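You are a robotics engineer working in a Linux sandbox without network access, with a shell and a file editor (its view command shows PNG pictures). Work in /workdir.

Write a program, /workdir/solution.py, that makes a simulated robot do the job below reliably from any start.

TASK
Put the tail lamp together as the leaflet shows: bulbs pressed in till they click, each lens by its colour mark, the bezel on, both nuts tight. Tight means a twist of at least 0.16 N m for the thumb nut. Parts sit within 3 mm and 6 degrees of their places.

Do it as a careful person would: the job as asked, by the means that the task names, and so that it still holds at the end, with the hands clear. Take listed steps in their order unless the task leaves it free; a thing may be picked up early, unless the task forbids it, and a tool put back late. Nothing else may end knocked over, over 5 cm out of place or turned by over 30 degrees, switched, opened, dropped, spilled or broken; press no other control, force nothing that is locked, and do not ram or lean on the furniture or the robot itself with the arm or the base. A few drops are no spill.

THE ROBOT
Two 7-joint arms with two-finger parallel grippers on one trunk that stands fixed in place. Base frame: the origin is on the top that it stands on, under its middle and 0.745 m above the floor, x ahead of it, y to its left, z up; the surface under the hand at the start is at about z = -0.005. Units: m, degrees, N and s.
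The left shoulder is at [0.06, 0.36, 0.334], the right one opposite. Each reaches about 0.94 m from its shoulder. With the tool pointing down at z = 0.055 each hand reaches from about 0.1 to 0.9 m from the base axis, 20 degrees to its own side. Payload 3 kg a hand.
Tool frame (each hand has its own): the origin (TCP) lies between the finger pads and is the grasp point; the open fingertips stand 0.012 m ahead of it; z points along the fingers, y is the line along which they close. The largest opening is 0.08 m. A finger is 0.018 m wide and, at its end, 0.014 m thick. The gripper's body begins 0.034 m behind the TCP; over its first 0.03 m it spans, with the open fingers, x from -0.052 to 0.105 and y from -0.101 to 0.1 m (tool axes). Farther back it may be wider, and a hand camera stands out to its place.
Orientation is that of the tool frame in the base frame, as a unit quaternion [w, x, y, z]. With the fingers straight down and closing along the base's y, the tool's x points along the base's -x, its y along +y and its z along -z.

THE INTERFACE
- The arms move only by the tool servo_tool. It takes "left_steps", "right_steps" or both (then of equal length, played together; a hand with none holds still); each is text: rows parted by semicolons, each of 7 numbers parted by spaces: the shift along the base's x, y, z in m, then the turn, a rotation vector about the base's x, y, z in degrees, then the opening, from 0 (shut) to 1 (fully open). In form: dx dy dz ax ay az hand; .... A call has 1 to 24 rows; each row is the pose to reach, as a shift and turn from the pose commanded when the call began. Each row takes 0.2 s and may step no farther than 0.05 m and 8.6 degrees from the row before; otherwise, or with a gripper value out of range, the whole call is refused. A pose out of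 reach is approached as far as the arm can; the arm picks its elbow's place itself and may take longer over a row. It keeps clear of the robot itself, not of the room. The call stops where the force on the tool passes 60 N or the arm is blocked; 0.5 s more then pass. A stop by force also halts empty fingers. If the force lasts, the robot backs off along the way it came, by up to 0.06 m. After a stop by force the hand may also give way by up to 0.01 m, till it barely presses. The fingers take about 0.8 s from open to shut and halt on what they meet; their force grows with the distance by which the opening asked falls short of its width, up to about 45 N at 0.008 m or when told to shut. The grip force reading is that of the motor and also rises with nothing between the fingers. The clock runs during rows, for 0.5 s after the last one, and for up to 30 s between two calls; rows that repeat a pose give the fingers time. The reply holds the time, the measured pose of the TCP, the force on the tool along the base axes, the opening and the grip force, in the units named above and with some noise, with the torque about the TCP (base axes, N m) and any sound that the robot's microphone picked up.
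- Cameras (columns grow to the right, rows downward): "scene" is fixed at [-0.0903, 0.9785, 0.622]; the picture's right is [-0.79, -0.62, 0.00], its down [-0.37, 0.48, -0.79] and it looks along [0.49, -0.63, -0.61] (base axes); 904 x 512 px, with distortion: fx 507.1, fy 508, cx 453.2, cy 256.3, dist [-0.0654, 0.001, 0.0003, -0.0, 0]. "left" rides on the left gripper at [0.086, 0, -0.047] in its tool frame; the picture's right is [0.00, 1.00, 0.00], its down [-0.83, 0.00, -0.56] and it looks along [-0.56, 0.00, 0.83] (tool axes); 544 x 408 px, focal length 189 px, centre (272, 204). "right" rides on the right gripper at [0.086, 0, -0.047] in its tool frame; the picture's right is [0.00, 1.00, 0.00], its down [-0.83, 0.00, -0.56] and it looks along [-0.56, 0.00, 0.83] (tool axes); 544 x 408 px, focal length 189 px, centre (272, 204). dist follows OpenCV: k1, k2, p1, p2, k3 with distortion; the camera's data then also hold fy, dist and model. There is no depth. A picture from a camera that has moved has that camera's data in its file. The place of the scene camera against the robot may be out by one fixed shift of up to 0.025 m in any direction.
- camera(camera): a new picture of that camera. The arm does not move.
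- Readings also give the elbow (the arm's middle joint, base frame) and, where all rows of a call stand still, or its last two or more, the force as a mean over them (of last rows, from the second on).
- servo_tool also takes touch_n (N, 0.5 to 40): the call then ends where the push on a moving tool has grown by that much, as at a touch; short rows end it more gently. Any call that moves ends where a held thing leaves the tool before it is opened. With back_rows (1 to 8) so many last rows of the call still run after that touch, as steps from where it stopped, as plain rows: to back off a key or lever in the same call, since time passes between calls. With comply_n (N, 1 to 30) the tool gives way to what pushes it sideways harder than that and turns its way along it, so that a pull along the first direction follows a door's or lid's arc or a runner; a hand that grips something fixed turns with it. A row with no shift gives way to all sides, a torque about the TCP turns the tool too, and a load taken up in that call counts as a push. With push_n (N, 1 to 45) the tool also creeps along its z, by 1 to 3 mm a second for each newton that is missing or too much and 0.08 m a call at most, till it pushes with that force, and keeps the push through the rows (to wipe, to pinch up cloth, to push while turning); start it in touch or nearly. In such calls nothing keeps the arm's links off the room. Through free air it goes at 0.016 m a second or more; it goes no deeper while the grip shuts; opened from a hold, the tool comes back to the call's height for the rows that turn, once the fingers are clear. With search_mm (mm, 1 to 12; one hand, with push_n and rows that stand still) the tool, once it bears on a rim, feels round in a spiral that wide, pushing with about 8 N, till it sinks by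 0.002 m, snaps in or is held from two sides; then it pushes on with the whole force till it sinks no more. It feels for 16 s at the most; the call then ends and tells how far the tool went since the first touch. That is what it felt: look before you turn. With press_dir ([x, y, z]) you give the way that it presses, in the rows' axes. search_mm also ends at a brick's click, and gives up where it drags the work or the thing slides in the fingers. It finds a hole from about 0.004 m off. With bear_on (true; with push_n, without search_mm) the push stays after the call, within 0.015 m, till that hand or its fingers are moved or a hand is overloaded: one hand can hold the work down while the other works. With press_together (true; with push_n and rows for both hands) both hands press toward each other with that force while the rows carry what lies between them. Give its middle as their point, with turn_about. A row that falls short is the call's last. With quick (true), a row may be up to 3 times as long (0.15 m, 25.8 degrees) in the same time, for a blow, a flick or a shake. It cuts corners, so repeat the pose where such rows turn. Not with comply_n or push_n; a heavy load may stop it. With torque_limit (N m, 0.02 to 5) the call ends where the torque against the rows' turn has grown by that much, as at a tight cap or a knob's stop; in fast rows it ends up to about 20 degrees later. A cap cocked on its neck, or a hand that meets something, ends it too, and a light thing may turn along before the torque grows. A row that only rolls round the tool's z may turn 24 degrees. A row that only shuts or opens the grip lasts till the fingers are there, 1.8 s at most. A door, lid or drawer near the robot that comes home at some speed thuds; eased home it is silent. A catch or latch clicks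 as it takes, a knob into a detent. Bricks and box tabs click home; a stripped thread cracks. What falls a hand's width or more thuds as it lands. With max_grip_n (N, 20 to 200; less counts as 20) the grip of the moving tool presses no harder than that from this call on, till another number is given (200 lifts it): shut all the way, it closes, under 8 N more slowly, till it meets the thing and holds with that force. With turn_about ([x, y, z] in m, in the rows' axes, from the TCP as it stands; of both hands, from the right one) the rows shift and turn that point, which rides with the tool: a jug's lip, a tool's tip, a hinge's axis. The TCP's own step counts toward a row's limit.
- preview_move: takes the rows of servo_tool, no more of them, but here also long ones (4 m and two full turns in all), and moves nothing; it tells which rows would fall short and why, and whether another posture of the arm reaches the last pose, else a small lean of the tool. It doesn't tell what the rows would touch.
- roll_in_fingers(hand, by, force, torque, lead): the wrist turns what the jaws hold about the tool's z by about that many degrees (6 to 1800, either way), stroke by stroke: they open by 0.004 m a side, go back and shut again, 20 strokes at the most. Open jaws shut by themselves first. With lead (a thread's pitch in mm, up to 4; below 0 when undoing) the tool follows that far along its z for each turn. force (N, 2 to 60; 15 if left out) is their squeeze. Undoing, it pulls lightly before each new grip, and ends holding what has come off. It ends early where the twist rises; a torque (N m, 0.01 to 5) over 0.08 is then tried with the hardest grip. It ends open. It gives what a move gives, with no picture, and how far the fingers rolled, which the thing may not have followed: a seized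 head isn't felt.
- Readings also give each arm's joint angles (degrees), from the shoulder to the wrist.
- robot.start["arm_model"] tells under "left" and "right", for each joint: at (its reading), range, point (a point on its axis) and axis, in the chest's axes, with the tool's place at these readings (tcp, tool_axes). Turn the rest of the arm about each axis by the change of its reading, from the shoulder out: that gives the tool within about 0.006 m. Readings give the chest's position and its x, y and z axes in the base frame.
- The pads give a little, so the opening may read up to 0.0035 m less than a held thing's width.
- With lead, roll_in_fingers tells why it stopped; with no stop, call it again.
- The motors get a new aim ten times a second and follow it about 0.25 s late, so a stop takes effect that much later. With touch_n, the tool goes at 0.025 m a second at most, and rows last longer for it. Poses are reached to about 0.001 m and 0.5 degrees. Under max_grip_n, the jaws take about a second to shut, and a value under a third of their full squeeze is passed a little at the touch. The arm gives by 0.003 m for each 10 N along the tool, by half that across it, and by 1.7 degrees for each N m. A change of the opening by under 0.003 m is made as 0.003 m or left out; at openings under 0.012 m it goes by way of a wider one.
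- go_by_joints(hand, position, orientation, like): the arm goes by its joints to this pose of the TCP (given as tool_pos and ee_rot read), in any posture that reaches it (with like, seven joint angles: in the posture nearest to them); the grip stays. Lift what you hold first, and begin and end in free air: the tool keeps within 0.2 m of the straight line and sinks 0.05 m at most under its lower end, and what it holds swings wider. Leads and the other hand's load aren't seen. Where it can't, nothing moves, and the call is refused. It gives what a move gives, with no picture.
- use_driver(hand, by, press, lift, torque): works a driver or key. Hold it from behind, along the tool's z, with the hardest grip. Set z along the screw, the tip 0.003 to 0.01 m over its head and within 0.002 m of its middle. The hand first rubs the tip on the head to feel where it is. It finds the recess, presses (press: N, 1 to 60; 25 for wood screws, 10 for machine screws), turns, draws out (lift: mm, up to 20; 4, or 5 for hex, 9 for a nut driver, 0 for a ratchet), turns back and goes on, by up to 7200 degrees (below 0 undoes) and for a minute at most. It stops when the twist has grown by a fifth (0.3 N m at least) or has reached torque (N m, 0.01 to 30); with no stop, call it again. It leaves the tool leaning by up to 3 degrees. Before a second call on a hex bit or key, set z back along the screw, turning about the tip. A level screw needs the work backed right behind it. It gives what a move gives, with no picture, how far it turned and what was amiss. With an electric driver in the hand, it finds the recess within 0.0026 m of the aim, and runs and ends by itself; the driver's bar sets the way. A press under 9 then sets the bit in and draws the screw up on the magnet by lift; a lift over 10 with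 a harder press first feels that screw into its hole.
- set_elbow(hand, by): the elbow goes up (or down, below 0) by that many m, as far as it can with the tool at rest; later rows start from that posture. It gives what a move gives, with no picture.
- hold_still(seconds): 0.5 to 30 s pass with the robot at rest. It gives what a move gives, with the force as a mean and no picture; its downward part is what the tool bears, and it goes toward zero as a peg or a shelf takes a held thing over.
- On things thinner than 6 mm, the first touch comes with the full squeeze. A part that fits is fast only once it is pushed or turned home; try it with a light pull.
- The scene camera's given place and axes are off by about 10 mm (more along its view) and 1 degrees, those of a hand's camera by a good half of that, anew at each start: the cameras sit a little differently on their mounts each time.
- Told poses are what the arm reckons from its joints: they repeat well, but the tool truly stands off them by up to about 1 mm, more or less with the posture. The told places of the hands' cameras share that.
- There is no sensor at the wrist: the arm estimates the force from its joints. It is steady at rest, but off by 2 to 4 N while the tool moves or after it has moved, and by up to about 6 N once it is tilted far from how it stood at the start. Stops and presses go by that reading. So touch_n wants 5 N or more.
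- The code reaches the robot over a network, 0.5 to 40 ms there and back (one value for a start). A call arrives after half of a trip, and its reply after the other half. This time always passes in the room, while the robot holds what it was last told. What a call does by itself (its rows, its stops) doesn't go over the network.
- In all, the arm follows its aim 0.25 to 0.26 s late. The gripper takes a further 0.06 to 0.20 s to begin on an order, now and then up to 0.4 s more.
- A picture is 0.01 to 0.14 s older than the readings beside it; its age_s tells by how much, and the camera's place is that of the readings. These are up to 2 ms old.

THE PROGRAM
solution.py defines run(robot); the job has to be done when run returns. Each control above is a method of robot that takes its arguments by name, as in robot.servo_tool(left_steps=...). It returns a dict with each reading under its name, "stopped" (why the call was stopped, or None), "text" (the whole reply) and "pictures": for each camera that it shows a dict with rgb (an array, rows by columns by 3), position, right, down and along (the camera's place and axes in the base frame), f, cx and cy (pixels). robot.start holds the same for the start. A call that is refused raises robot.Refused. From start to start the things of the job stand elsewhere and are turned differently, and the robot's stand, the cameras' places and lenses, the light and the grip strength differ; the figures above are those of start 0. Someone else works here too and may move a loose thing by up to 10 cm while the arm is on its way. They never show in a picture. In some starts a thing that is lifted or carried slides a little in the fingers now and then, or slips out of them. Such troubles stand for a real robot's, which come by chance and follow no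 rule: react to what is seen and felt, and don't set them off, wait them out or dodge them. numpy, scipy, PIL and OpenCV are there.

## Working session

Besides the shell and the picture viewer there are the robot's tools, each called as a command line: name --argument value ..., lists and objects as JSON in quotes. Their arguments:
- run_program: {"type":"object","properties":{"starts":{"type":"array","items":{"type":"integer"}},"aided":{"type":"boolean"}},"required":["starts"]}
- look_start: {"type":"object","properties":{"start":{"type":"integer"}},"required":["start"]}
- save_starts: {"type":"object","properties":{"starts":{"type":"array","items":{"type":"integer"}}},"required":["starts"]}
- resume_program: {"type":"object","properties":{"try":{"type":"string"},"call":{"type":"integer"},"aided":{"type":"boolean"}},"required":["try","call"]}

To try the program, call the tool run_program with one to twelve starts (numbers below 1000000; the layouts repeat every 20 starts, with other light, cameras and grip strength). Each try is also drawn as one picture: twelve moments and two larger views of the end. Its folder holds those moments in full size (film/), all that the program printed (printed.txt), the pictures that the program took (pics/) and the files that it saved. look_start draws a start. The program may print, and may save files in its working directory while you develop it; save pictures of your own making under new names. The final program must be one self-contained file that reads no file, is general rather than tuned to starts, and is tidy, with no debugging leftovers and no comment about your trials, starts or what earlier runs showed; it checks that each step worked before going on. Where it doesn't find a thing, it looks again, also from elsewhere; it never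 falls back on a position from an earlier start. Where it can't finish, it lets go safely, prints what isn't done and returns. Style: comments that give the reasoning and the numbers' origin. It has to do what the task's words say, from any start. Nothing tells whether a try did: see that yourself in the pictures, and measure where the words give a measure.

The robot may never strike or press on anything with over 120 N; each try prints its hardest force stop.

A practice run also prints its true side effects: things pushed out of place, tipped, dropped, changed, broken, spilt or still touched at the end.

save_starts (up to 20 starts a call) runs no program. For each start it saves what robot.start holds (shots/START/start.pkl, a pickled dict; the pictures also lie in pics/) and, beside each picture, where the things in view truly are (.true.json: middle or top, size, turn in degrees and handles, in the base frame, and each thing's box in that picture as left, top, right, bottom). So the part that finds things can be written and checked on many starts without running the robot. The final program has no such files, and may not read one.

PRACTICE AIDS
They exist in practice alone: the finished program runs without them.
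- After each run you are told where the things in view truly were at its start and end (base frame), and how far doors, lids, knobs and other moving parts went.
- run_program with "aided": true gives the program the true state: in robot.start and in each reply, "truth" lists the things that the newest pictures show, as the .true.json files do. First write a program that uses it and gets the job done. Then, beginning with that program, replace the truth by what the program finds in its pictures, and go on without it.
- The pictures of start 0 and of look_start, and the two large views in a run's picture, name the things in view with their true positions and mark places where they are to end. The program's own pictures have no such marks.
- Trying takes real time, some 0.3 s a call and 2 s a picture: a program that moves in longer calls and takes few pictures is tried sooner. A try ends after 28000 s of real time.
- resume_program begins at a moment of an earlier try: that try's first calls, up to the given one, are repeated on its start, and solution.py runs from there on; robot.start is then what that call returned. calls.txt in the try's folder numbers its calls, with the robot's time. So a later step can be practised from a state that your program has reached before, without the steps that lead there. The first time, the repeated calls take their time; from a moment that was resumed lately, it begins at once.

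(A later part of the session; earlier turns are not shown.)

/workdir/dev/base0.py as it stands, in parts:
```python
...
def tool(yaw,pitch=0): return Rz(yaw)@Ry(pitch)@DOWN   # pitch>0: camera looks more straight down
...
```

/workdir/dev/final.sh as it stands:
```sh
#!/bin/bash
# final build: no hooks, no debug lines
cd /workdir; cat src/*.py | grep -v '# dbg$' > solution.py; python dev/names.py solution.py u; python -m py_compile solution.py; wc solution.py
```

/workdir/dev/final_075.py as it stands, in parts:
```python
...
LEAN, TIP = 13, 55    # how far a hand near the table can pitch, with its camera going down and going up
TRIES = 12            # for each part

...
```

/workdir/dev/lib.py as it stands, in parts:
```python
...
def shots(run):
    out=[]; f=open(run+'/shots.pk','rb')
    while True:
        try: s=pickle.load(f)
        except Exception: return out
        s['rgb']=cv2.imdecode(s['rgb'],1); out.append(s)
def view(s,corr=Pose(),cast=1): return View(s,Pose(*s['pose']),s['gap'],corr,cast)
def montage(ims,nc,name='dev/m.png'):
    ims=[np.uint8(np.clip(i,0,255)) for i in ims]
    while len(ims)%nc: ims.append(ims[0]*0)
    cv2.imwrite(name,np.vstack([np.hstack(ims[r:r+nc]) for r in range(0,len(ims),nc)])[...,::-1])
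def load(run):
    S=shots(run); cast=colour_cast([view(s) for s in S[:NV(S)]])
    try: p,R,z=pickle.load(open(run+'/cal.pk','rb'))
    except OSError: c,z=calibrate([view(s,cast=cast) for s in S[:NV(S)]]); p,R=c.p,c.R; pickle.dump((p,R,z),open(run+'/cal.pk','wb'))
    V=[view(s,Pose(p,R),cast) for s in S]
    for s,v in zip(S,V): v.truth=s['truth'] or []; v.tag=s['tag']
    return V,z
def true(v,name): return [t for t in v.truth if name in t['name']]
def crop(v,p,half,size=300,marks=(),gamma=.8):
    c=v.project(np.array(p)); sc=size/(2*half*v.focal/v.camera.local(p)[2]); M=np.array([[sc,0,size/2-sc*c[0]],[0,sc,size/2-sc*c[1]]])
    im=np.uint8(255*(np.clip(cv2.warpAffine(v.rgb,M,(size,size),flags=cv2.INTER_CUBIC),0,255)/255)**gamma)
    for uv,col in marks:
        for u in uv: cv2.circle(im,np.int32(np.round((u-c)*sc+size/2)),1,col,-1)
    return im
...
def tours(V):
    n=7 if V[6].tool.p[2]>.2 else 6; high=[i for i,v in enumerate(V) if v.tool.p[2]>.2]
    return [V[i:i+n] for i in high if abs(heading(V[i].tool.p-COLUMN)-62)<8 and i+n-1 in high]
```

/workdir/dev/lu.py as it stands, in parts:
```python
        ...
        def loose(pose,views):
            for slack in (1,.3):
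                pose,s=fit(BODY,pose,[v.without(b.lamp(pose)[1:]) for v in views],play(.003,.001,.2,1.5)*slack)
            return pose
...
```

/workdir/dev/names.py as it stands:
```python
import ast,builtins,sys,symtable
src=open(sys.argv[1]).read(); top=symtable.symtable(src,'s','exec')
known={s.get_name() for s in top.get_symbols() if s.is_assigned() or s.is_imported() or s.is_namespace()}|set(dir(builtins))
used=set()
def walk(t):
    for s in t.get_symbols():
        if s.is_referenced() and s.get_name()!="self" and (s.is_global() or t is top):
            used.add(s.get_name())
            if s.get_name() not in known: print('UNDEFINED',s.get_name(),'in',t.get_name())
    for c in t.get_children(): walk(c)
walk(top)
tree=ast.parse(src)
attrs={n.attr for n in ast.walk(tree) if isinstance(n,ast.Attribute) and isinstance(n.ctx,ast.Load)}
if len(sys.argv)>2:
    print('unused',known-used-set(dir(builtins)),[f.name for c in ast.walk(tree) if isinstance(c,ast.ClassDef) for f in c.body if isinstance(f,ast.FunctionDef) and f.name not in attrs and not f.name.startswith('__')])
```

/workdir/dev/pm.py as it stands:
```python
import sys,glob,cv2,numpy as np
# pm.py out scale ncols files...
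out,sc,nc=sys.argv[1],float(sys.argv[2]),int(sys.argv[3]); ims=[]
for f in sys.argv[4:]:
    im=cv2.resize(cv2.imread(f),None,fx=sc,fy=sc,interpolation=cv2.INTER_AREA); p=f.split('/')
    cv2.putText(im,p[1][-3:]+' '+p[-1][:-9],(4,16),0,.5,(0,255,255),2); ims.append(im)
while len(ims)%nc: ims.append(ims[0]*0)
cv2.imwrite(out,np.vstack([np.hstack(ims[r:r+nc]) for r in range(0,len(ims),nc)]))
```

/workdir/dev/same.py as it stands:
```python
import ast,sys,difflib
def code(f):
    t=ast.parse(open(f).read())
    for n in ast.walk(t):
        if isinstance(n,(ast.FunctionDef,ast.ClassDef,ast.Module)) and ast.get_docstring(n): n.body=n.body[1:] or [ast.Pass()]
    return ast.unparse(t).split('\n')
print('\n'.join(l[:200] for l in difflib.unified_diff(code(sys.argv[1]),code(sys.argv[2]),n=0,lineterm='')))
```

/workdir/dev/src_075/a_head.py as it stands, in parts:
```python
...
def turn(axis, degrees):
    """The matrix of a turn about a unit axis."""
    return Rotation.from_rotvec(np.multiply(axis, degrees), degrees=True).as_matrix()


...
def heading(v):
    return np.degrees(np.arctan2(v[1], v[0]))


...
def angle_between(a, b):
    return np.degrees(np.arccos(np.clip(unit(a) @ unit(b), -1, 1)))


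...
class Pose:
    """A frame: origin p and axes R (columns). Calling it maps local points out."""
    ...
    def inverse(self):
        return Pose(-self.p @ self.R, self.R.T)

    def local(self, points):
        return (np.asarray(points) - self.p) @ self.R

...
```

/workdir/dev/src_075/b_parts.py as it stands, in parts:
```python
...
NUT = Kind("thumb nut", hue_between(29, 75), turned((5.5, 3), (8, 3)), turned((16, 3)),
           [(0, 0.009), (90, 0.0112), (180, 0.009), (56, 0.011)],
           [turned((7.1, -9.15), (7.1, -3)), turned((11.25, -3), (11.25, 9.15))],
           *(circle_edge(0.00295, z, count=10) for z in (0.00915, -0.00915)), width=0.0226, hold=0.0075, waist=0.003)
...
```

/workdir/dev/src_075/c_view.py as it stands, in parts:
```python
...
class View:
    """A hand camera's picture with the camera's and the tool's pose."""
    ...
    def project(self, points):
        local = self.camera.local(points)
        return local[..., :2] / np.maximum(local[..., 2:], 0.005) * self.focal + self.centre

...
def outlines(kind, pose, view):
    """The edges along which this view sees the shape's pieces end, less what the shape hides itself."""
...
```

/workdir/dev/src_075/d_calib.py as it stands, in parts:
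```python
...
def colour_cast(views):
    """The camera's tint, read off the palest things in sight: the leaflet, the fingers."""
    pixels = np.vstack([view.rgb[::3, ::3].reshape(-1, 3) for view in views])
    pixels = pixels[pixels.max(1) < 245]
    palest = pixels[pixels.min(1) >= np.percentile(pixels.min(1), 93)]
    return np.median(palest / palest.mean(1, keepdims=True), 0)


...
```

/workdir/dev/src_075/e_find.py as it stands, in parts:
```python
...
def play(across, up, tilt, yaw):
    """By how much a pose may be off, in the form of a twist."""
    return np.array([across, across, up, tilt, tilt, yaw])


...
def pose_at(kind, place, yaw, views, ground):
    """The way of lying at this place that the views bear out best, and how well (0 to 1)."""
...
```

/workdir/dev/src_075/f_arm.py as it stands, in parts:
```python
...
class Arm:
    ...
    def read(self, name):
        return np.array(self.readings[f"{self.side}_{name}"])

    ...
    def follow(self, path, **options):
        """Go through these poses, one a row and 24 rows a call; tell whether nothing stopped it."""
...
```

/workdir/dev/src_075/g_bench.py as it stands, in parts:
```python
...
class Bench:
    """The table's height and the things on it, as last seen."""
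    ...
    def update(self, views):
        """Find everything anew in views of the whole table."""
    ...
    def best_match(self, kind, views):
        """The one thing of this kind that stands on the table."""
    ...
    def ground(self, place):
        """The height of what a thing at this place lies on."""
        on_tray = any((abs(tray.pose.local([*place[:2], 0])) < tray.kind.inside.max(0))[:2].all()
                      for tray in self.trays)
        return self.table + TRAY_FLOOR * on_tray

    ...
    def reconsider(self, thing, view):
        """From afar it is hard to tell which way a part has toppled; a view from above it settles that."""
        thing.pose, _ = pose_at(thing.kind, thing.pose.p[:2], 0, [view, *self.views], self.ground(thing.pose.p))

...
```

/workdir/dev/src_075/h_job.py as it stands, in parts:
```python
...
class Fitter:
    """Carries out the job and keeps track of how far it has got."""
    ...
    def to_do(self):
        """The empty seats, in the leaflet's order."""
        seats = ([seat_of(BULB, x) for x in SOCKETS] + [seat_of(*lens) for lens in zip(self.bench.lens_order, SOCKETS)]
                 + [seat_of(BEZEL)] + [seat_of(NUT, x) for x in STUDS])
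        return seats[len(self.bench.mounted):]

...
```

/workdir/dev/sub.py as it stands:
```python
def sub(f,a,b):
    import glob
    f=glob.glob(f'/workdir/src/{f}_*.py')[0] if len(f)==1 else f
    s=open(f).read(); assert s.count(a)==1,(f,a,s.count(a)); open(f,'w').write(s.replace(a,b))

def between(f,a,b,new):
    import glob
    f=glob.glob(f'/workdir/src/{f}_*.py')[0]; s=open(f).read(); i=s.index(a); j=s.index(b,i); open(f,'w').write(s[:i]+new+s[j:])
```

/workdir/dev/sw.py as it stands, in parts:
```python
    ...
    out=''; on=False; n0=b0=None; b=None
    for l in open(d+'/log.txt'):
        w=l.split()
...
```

```bash
cd /workdir && cat > dev/t9.py <<'EOF'
exec(open('dev/lib.py').read())
import re
def truth(t): pass
run='runs/076_start334'; V,z=load(run); S=shots(run); cast=colour_cast([view(s) for s in S[:7]]); p,R,_=pickle.load(open(run+'/cal.pk','rb'))
mount=V[0].tool.inverse()*V[0].told
def pv(n,gap=.0386):
    f=f'runs/075_start334/pics/{n}_left'; j=json.load(open(f+'.json')); j['rgb']=cv2.imread(f+'.png')[...,::-1]
    told=Pose(j['position'],np.c_[j['right'],j['down'],j['along']]); return View(j,told*mount.inverse(),gap,Pose(p,R),cast)
class Rb: start=pickle.load(open(glob.glob('shots/*/start.pkl')[0],'rb'))
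f=Fitter(Rb); b=f.bench=Bench(z)
with contextlib.redirect_stdout(None): b.update(V[:7])
b.mounted=f.to_do()[:8]; ims=[]
for tour,hi,lo in (((680,683,686,689,692,695,698),703,711),((717,720,723,726,729,732,735),740,747),((753,756,759,762,765,768,771),776,782)):
    b.update([pv(n) for n in tour]); t=b.loose[0]
    if t.has_toppled: b.reconsider(t,pv(hi))
    print(t.pose.p,t.tilt,z)
    for n in (hi,lo):
        v=pv(n)
        for tilt in (.2,8):
            pose,s=fit(NUT,t.pose,[v],play(.004,.0002,tilt,2)); print(n,tilt,round(s,2),pose.p*1e3,angle_between(pose.axis,UP))
            ims.append(crop(v,pose.p,.025,220,[(v.project(pose(np.vstack([outlines(NUT,pose,v),NUT.foot_edges])[:,:3])),(0,255,0))]))
        t.pose=pose
montage(ims,4)
EOF
python dev/t9.py | grep -v ring
```

```text
  sight thumb nut [(0.38, [0.3742, -0.2103, 0.0104], 90)]
[ 0.372 -0.21   0.01 ] 55.976672702844574 -0.004755401552155477
703 0.2 0.81 [ 371.643 -210.034   10.278] 55.97235882566611
703 8 0.83 [ 371.659 -210.147   10.279] 53.636081611930315
711 0.2 0.37 [ 374.657 -214.188   10.319] 53.63850333272473
711 8 0.38 [ 372.882 -209.409   10.275] 47.28399692752063
  sight thumb nut [(0.39, [0.3758, -0.2099, 0.0105], 90)]
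[ 0.374 -0.215  0.01 ] 55.976736348676305 -0.004755401552155477
740 0.2 0.69 [ 374.4   -215.398   10.259] 55.97043688455305
740 8 0.73 [ 374.485 -215.01    10.254] 52.277377731809544
747 0.2 0.54 [ 374.544 -215.182   10.228] 52.27033504907487
747 8 0.56 [ 374.677 -214.76    10.221] 49.90322195506706
  sight thumb nut [(0.48, [0.3762, -0.2142, 0.0102], 56)]
[ 0.376 -0.215  0.006] 89.98668877158768 -0.004755401552155477
776 0.2 0.57 [ 376.173 -215.844    6.439] 89.97758936401686
776 8 0.58 [ 376.238 -215.672    6.441] 88.65967024307439
782 0.2 0.41 [ 372.593 -216.341    6.468] 88.66587946364024
782 8 0.42 [ 372.572 -216.276    6.466] 89.27007818097815
```

View /workdir/dev/m.png

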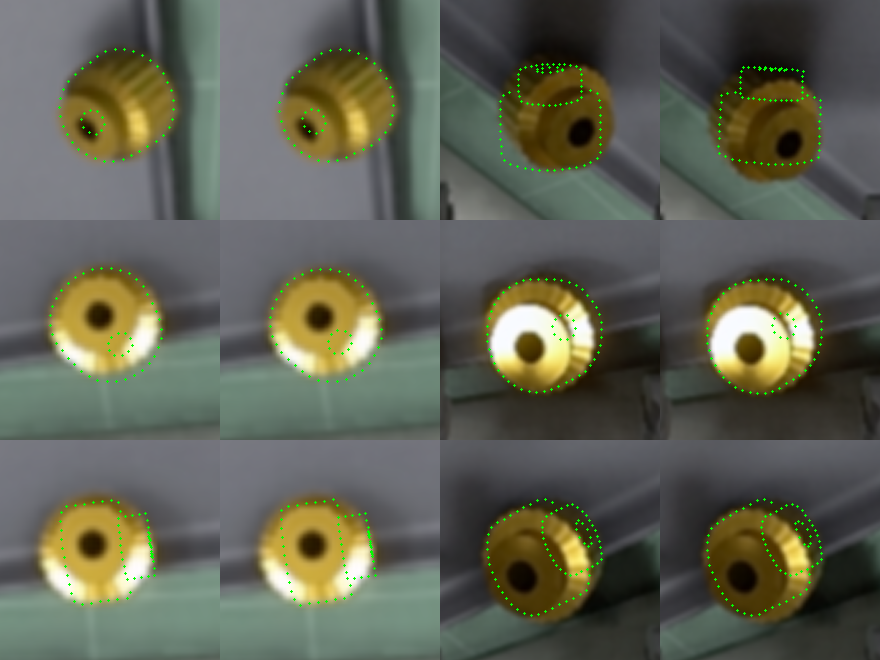

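```bash
cd /workdir && sed -n '1,/^b.mounted/p' dev/t9.py > dev/t10.py && cat >> dev/t10.py <<'EOF'
vs=[pv(n) for n in (703,711,740,747,782)]
best=max((fit(NUT,Pose([.375,-.213,z+.018],turn(UP,w)@turn(Y,155)),vs,play(.003,.003,15,2)) for w in range(0,360,45)),key=lambda f:f[1])
print(best[1],best[0].p,best[0].p[2]-z-.004,angle_between(best[0].axis,UP),heading(best[0].axis),b.trays[1].pose.local(best[0].p))
NUT.rests.append((eval(sys.argv[1]),eval(sys.argv[2])))
for tour,hi,lo in (((680,683,686,689,692,695,698),703,711),((717,720,723,726,729,732,735),740,747),((753,756,759,762,765,768,771),776,782)):
    b.update([pv(n) for n in tour]); t=b.loose[0]
    if t.has_toppled: b.reconsider(t,pv(hi))
    print(t.pose.p,t.tilt,heading(t.pose.axis))
    for n in (hi,lo):
        with contextlib.suppress(Setback): b.follow(t,pv(n))
EOF
python dev/t10.py 152 0.0135 | grep -v ring
```

```text
0.6477727476326359 [ 0.374 -0.21   0.014] 0.01493711442258083 143.66347187415727 -89.31984885285152 [-0.012 -0.076  0.02 ]
  sight thumb nut [(0.49, [0.3742, -0.2094, 0.0127], 152)]
[ 0.373 -0.21   0.013] 151.92539448902738 -96.42774677411953
  follow 0.73 [-0.2 -0.1  0. ]
  follow 0.52 [ 2.3 -1.5  0. ]
  sight thumb nut [(0.45, [0.3748, -0.21, 0.0128], 152)]
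[ 0.374 -0.21   0.013] 151.92216540906958 -87.86153806292975
  follow 0.68 [-0.2 -0.4  0. ]
  follow 0.51 [-0.9 -2.1  0.1]
  sight thumb nut [(0.46, [0.3743, -0.2101, 0.0128], 152)]
[ 0.374 -0.211  0.013] 151.89751351718112 -89.4399973195867
  follow 0.62 [-0.2 -0.3  0. ]
  follow 0.49 [-1.1 -0.5  0.1]
```

```bash
cd /workdir && python dev/t10.py 146 0.014 | grep -v ring; cat dev/tloose.py; ls -t dev/*.py | head -12
```

```text
0.6477727476326359 [ 0.374 -0.21   0.014] 0.01493711442258083 143.66347187415727 -89.31984885285152 [-0.012 -0.076  0.02 ]
  sight thumb nut [(0.48, [0.3739, -0.21, 0.0132], 146)]
[ 0.374 -0.21   0.013] 145.94313761813046 -93.30589238973607
  follow 0.84 [-0.2 -0.  -0. ]
  follow 0.61 [ 1.4 -0.8  0. ]
  sight thumb nut [(0.47, [0.3748, -0.2104, 0.0133], 146)]
[ 0.374 -0.21   0.013] 145.98575236354367 -85.99123027520854
  follow 0.72 [-0.1 -0.2  0. ]
  follow 0.5 [-0.9 -0.7  0.1]
  sight thumb nut [(0.48, [0.3744, -0.2104, 0.0133], 146)]
[ 0.374 -0.211  0.013] 145.9644031655236 -86.01918337616647
  follow 0.7 [-0.1 -0.3  0. ]
  follow 0.57 [-0.7 -0.6  0.1]
# check the survey's sightings against the truth, for every tour in the runs
exec(open('dev/lib.py').read())
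import io,contextlib
for run in sorted(sum((glob.glob('runs/'+a) for a in sys.argv[2:]),[])):
    V,z=load(run); high=[i for i,v in enumerate(V) if v.tool.p[2]>.2 ]; tours=[i for i in high if abs(heading(V[i].tool.p-COLUMN)-62)<8 and i+5 in high]
    tours=eval('tours'+sys.argv[1]); print(run[5:],end=' ')
    for i in tours:
        views=V[i:i+6]; b=Bench(z); o=io.StringIO(); T={(t['name'],tuple(t['centre'])):t for v in views for t in v.truth}.values()
        with contextlib.redirect_stdout(o): b.update(views)
        out=[]; lines=[l for l in o.getvalue().split('\n') if 'sight' in l]
        for th in b.loose:
            sc=[s for l in lines if th.kind.name in l for s,p,t in eval(l[l.index('['):]) if flat_distance(p,th.pose.p)<.001][0]
            c=[t for t in T if th.kind.name in t['name']]
            if not T:
                if th.kind is NUT or th.kind is LENSES[0]: out.append(f'{th.kind.name[:3]}{th.tilt:.0f}:{sc}')
                continue
            t=min(c,key=lambda t:flat_distance(t['centre'],th.pose.p)); e=np.linalg.norm(th.pose([0,0,-.008*(th.kind is BULB)])-t['centre'])*1e3
            if e>4 or abs(t['tilt']-th.tilt)>10 or sc<.55 or (t['tilt']>10 and th.kind is not BULB): out.append(f"{th.kind.name[:3]}{th.tilt:.0f}/{t['tilt']}:{sc}"+(f' e{e:.0f}' if e>3 else ''))
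        print(views[0].tag,len(b.loose),*out,end=' | ')
    print()
dev/t10.py
dev/t9.py
dev/final_075.py
dev/pm.py
dev/same.py
dev/sw.py
dev/spots.py
dev/cover.py
dev/mkb.py
dev/t6.py
dev/extra.py
dev/t4.py
```

```bash
cd /workdir && cat > dev/t11.py <<'EOF'
exec(open('dev/lib.py').read())
import os,collections
N2=replace(NUT,rests=NUT.rests+[(146,.014)]); cnt=collections.Counter()
for run in sorted(glob.glob('runs/0[5-7]*')):
    if not os.path.exists(run+'/shots.pk') or 'truth' not in open(run+'/log.txt').read(): continue
    log=open(run+'/log.txt').read()
    if 'marks' not in log or not ('nut had toppled' in log or run[5:8]>='073'): continue
    try: V,z=load(run)
    except Exception as e: print(run,e); continue
    b=Bench(z); seen=set()
    for k,views in enumerate(tours(V)):
        if not b.trays: b.trays=[b.best_match(kind,views) for kind in TRAYS]
        for c,t in {tuple(t['centre']):t for v in views for t in true(v,'nut')}.items():
            if c in seen or c[2]>z+.025: continue
            seen.add(c); r=[pose_at(K,np.array(c[:2])+.001,0,views,b.ground(c)) for K in (NUT,N2)]
            tl=[round(angle_between(p.axis,UP)) for p,s in r]; cnt[t['tilt'],*tl]+=1
print(sorted(cnt.items()))
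EOF
timeout 560 python dev/t11.py
```

```text
[((0, 0, 0), 30), ((90, 90, 90), 2)]
```

```bash
cd /workdir; python - <<'EOF'
exec(open('dev/sub.py').read())
s=open('src/b_parts.py').read()
if '(146, 0.014)' not in s:
    sub('b','''           [(0, 0.009), (90, 0.0112), (180, 0.009), (56, 0.011)],
''','''           # Upright, on its side, on its head, on the edges of head and neck, leaning on a tray's rim.
           [(0, 0.009), (90, 0.0112), (180, 0.009), (56, 0.011), (146, 0.014)],
''')
    sub('h',"TRIES = 12            # for each part","TRIES = 20            # for each part: one that has dropped may take four to be moved and stood up again")
import glob,re
fs=sorted(int(re.findall(r'(\d+)_left',f)[0]) for f in glob.glob('runs/075_start328/pics/*_left.json'))[1:]
cs=[int(l.split()[0]) for l in open('runs/075_start328/calls.txt') if 'camera' in l]
print([(f,c) for f,c in zip(fs,cs) if 260<f<400])
EOF
dev/final.sh; python dev/same.py dev/final_075.py solution.py | cut -c1-160
```

```text
[(264, 229), (288, 252), (312, 274), (315, 277), (318, 280), (322, 283), (325, 286), (328, 289), (331, 292), (336, 296), (339, 299), (342, 302), (345, 305), (348, 308), (351, 311), (355, 314), (369, 327), (374, 332), (383, 341), (386, 344)]
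unused {'run', 'line_edge', 'outline'} []
 1643 10650 84512 solution.py
--- 
+++ 
@@ -164 +164 @@
-NUT = Kind('thumb nut', hue_between(29, 75), turned((5.5, 3), (8, 3)), turned((16, 3)), [(0, 0.009), (90, 0.0112), (180, 0.009), (56, 0.011)], [turned((7.1, -9
+NUT = Kind('thumb nut', hue_between(29, 75), turned((5.5, 3), (8, 3)), turned((16, 3)), [(0, 0.009), (90, 0.0112), (180, 0.009), (56, 0.011), (146, 0.014)], [t
@@ -811 +811 @@
-TRIES = 12
+TRIES = 20
```

```bash
cd /workdir; grep -n "TRIES = \|(146, 0.014)" src/*.py; sed -n '250,258p' runs/075_start328/calls.txt; cat > solution.py <<'EOF'
def run(robot):
    s=robot.start
    print({k:v for k,v in s.items() if k.startswith('left_') or k=='stopped'})
    print([l[:400] for l in s['text'].split('\n') if not l.startswith(('left_','right_','chest','truth'))])
    r=robot.camera(camera='left')
    print([(t['name'],t['centre'],t['tilt']) for t in r['truth'] if 'bulb' in t['name']])
EOF
python dev/pm.py dev/m.png 0.8 3 runs/075_start328/pics/{288,312,315,318,369,374}_left.png
```

```text
src/b_parts.py:119:           [(0, 0.009), (90, 0.0112), (180, 0.009), (56, 0.011), (146, 0.014)],
src/h_job.py:20:TRIES = 20            # for each part: one that has dropped may take four to be moved and stood up again
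250 357.0 s servo_tool
251 358.0 s hold_still
252 358.0 s camera
253 359.4 s servo_tool
254 360.9 s hold_still
255 361.9 s servo_tool
256 362.6 s servo_tool
257 366.2 s go_by_joints
258 366.9 s servo_tool
```

resume_program --try "075_start328" --call 253 --aided true

```text
start 328: the program ran to its end; ended at 359 s after 1 calls; force stops 0; side effects: lamp bulb2 is still touched; picture: runs/079_start328/film.png
truly, at the start (base frame, m): lamp body middle [0.29, 0.356, 0.01], turned 153.0 degrees; orange lens middle [0.355, 0.546, 0.018], turned -87.0 degrees; red lens middle [0.345, 0.715, 0.018], turned -87.0 degrees; white lens middle [0.36, 0.631, 0.018], turned -87.0 degrees; chrome bezel middle [0.339, -0.023, 0.006], turned 6.0 degrees; pearl bulb middle [0.212, 0.704, 0.006], turned 136.0 degrees; pearl bulb middle [0.3, 0.658, 0.006], turned 6.0 degrees; pearl bulb middle [0.233, 0.593, 0.006], turned 109.0 degrees; thumb nut middle [0.261, 0.527, 0.004], turned -87.0 degrees; tail lamp leaflet middle [0.579, 0.293, 0.123], turned -87.0 degrees; black parts tray middle [0.343, -0.053, -0.002], turned -84.0 degrees; black parts tray middle [0.31, 0.628, -0.002], turned -87.0 degrees
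truly, at the end (base frame, m): lamp body middle [0.33, 0.346, 0.01], turned 121.0 degrees; orange lens middle [0.355, 0.546, 0.018], turned -87.0 degrees; red lens middle [0.345, 0.715, 0.018], turned -87.0 degrees; white lens middle [0.36, 0.631, 0.018], turned -87.0 degrees; chrome bezel middle [0.339, -0.023, 0.006], turned 6.0 degrees; pearl bulb middle [0.33, 0.346, 0.027], turned 114.0 degrees; pearl bulb middle [0.301, 0.394, 0.06], turned 136.0 degrees; thumb nut middle [0.261, 0.527, 0.004], turned -87.0 degrees; black parts tray middle [0.31, 0.628, -0.002], turned -87.0 degrees; tail lamp leaflet middle [0.579, 0.293, 0.123], turned -87.0 degrees; red t-shirt middle [0.33, -0.285, 0.019], its own corners (two of the hem, then the upper outer ends) [[0.353, -0.295, -0.004], [0.323, -0.282, 0.047], [0.23, -0.29, -0.004], [0.426, -0.277, -0.004]], the middle of its top edge [0.234, -0.204, -0.002], 23% lying open
{'stopped': None, 'left_tool_pos': [0.3006, 0.3937, 0.0727], 'left_ee_rot': [-0.049, 0.871, -0.489, 0.027], 'left_wrist_force': [-0.2, -0.6, 0.9], 'left_torque': [0.14, -0.1, -0.13], 'left_finger_gap': 0.0245, 'left_finger_force': 26.7, 'left_joint angles': [-17.4, 6.7, 29.8, 164.0, 125.2, -9.6, 7.7], 'left_elbow': [0.175, 0.3531, 0.6399]}
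['time_s: 359.4', "left hand out of reach, approached as far as the arm can: row 4 (row 4: the arm can't take that pose from this posture; short by 0.004 m and 1.0 degrees)", "left joints allow a turn about the tool's z of: [250.0, -160.0]"]
[('pearl bulb', [0.359, 0.298, 0.027], 0), ('pearl bulb', [0.33, 0.346, 0.027], 0), ('pearl bulb', [0.301, 0.394, 0.06], 2)]
```

```bash
cd /workdir && dev/final.sh
```

```text
unused {'line_edge', 'run', 'outline'} []
 1643 10650 84512 solution.py
```

View /workdir/dev/m.png

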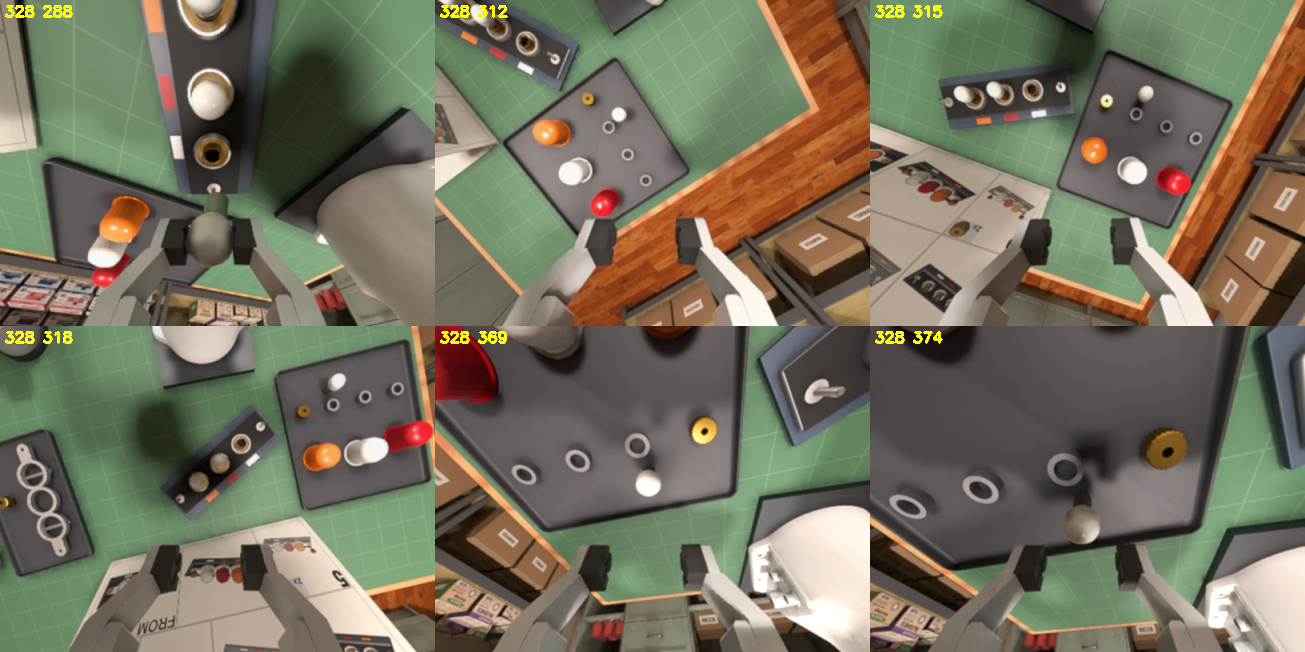

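```bash
cd /workdir && dev/final.sh && grep -c "dbg\|truth\|open(" solution.py; awk 'length>120' solution.py; tail -8 solution.py
```

```text
unused {'line_edge', 'outline', 'run'} []
 1643 10650 84512 solution.py
0

def run(robot):
    fitter = Fitter(robot)
    try:
        fitter.work()
    except Exception as fault:  # whatever it was, no part may stay in a hand and no hand on the lamp
        print(f"Giving up: {fault!r}.")
    fitter.finish()
```

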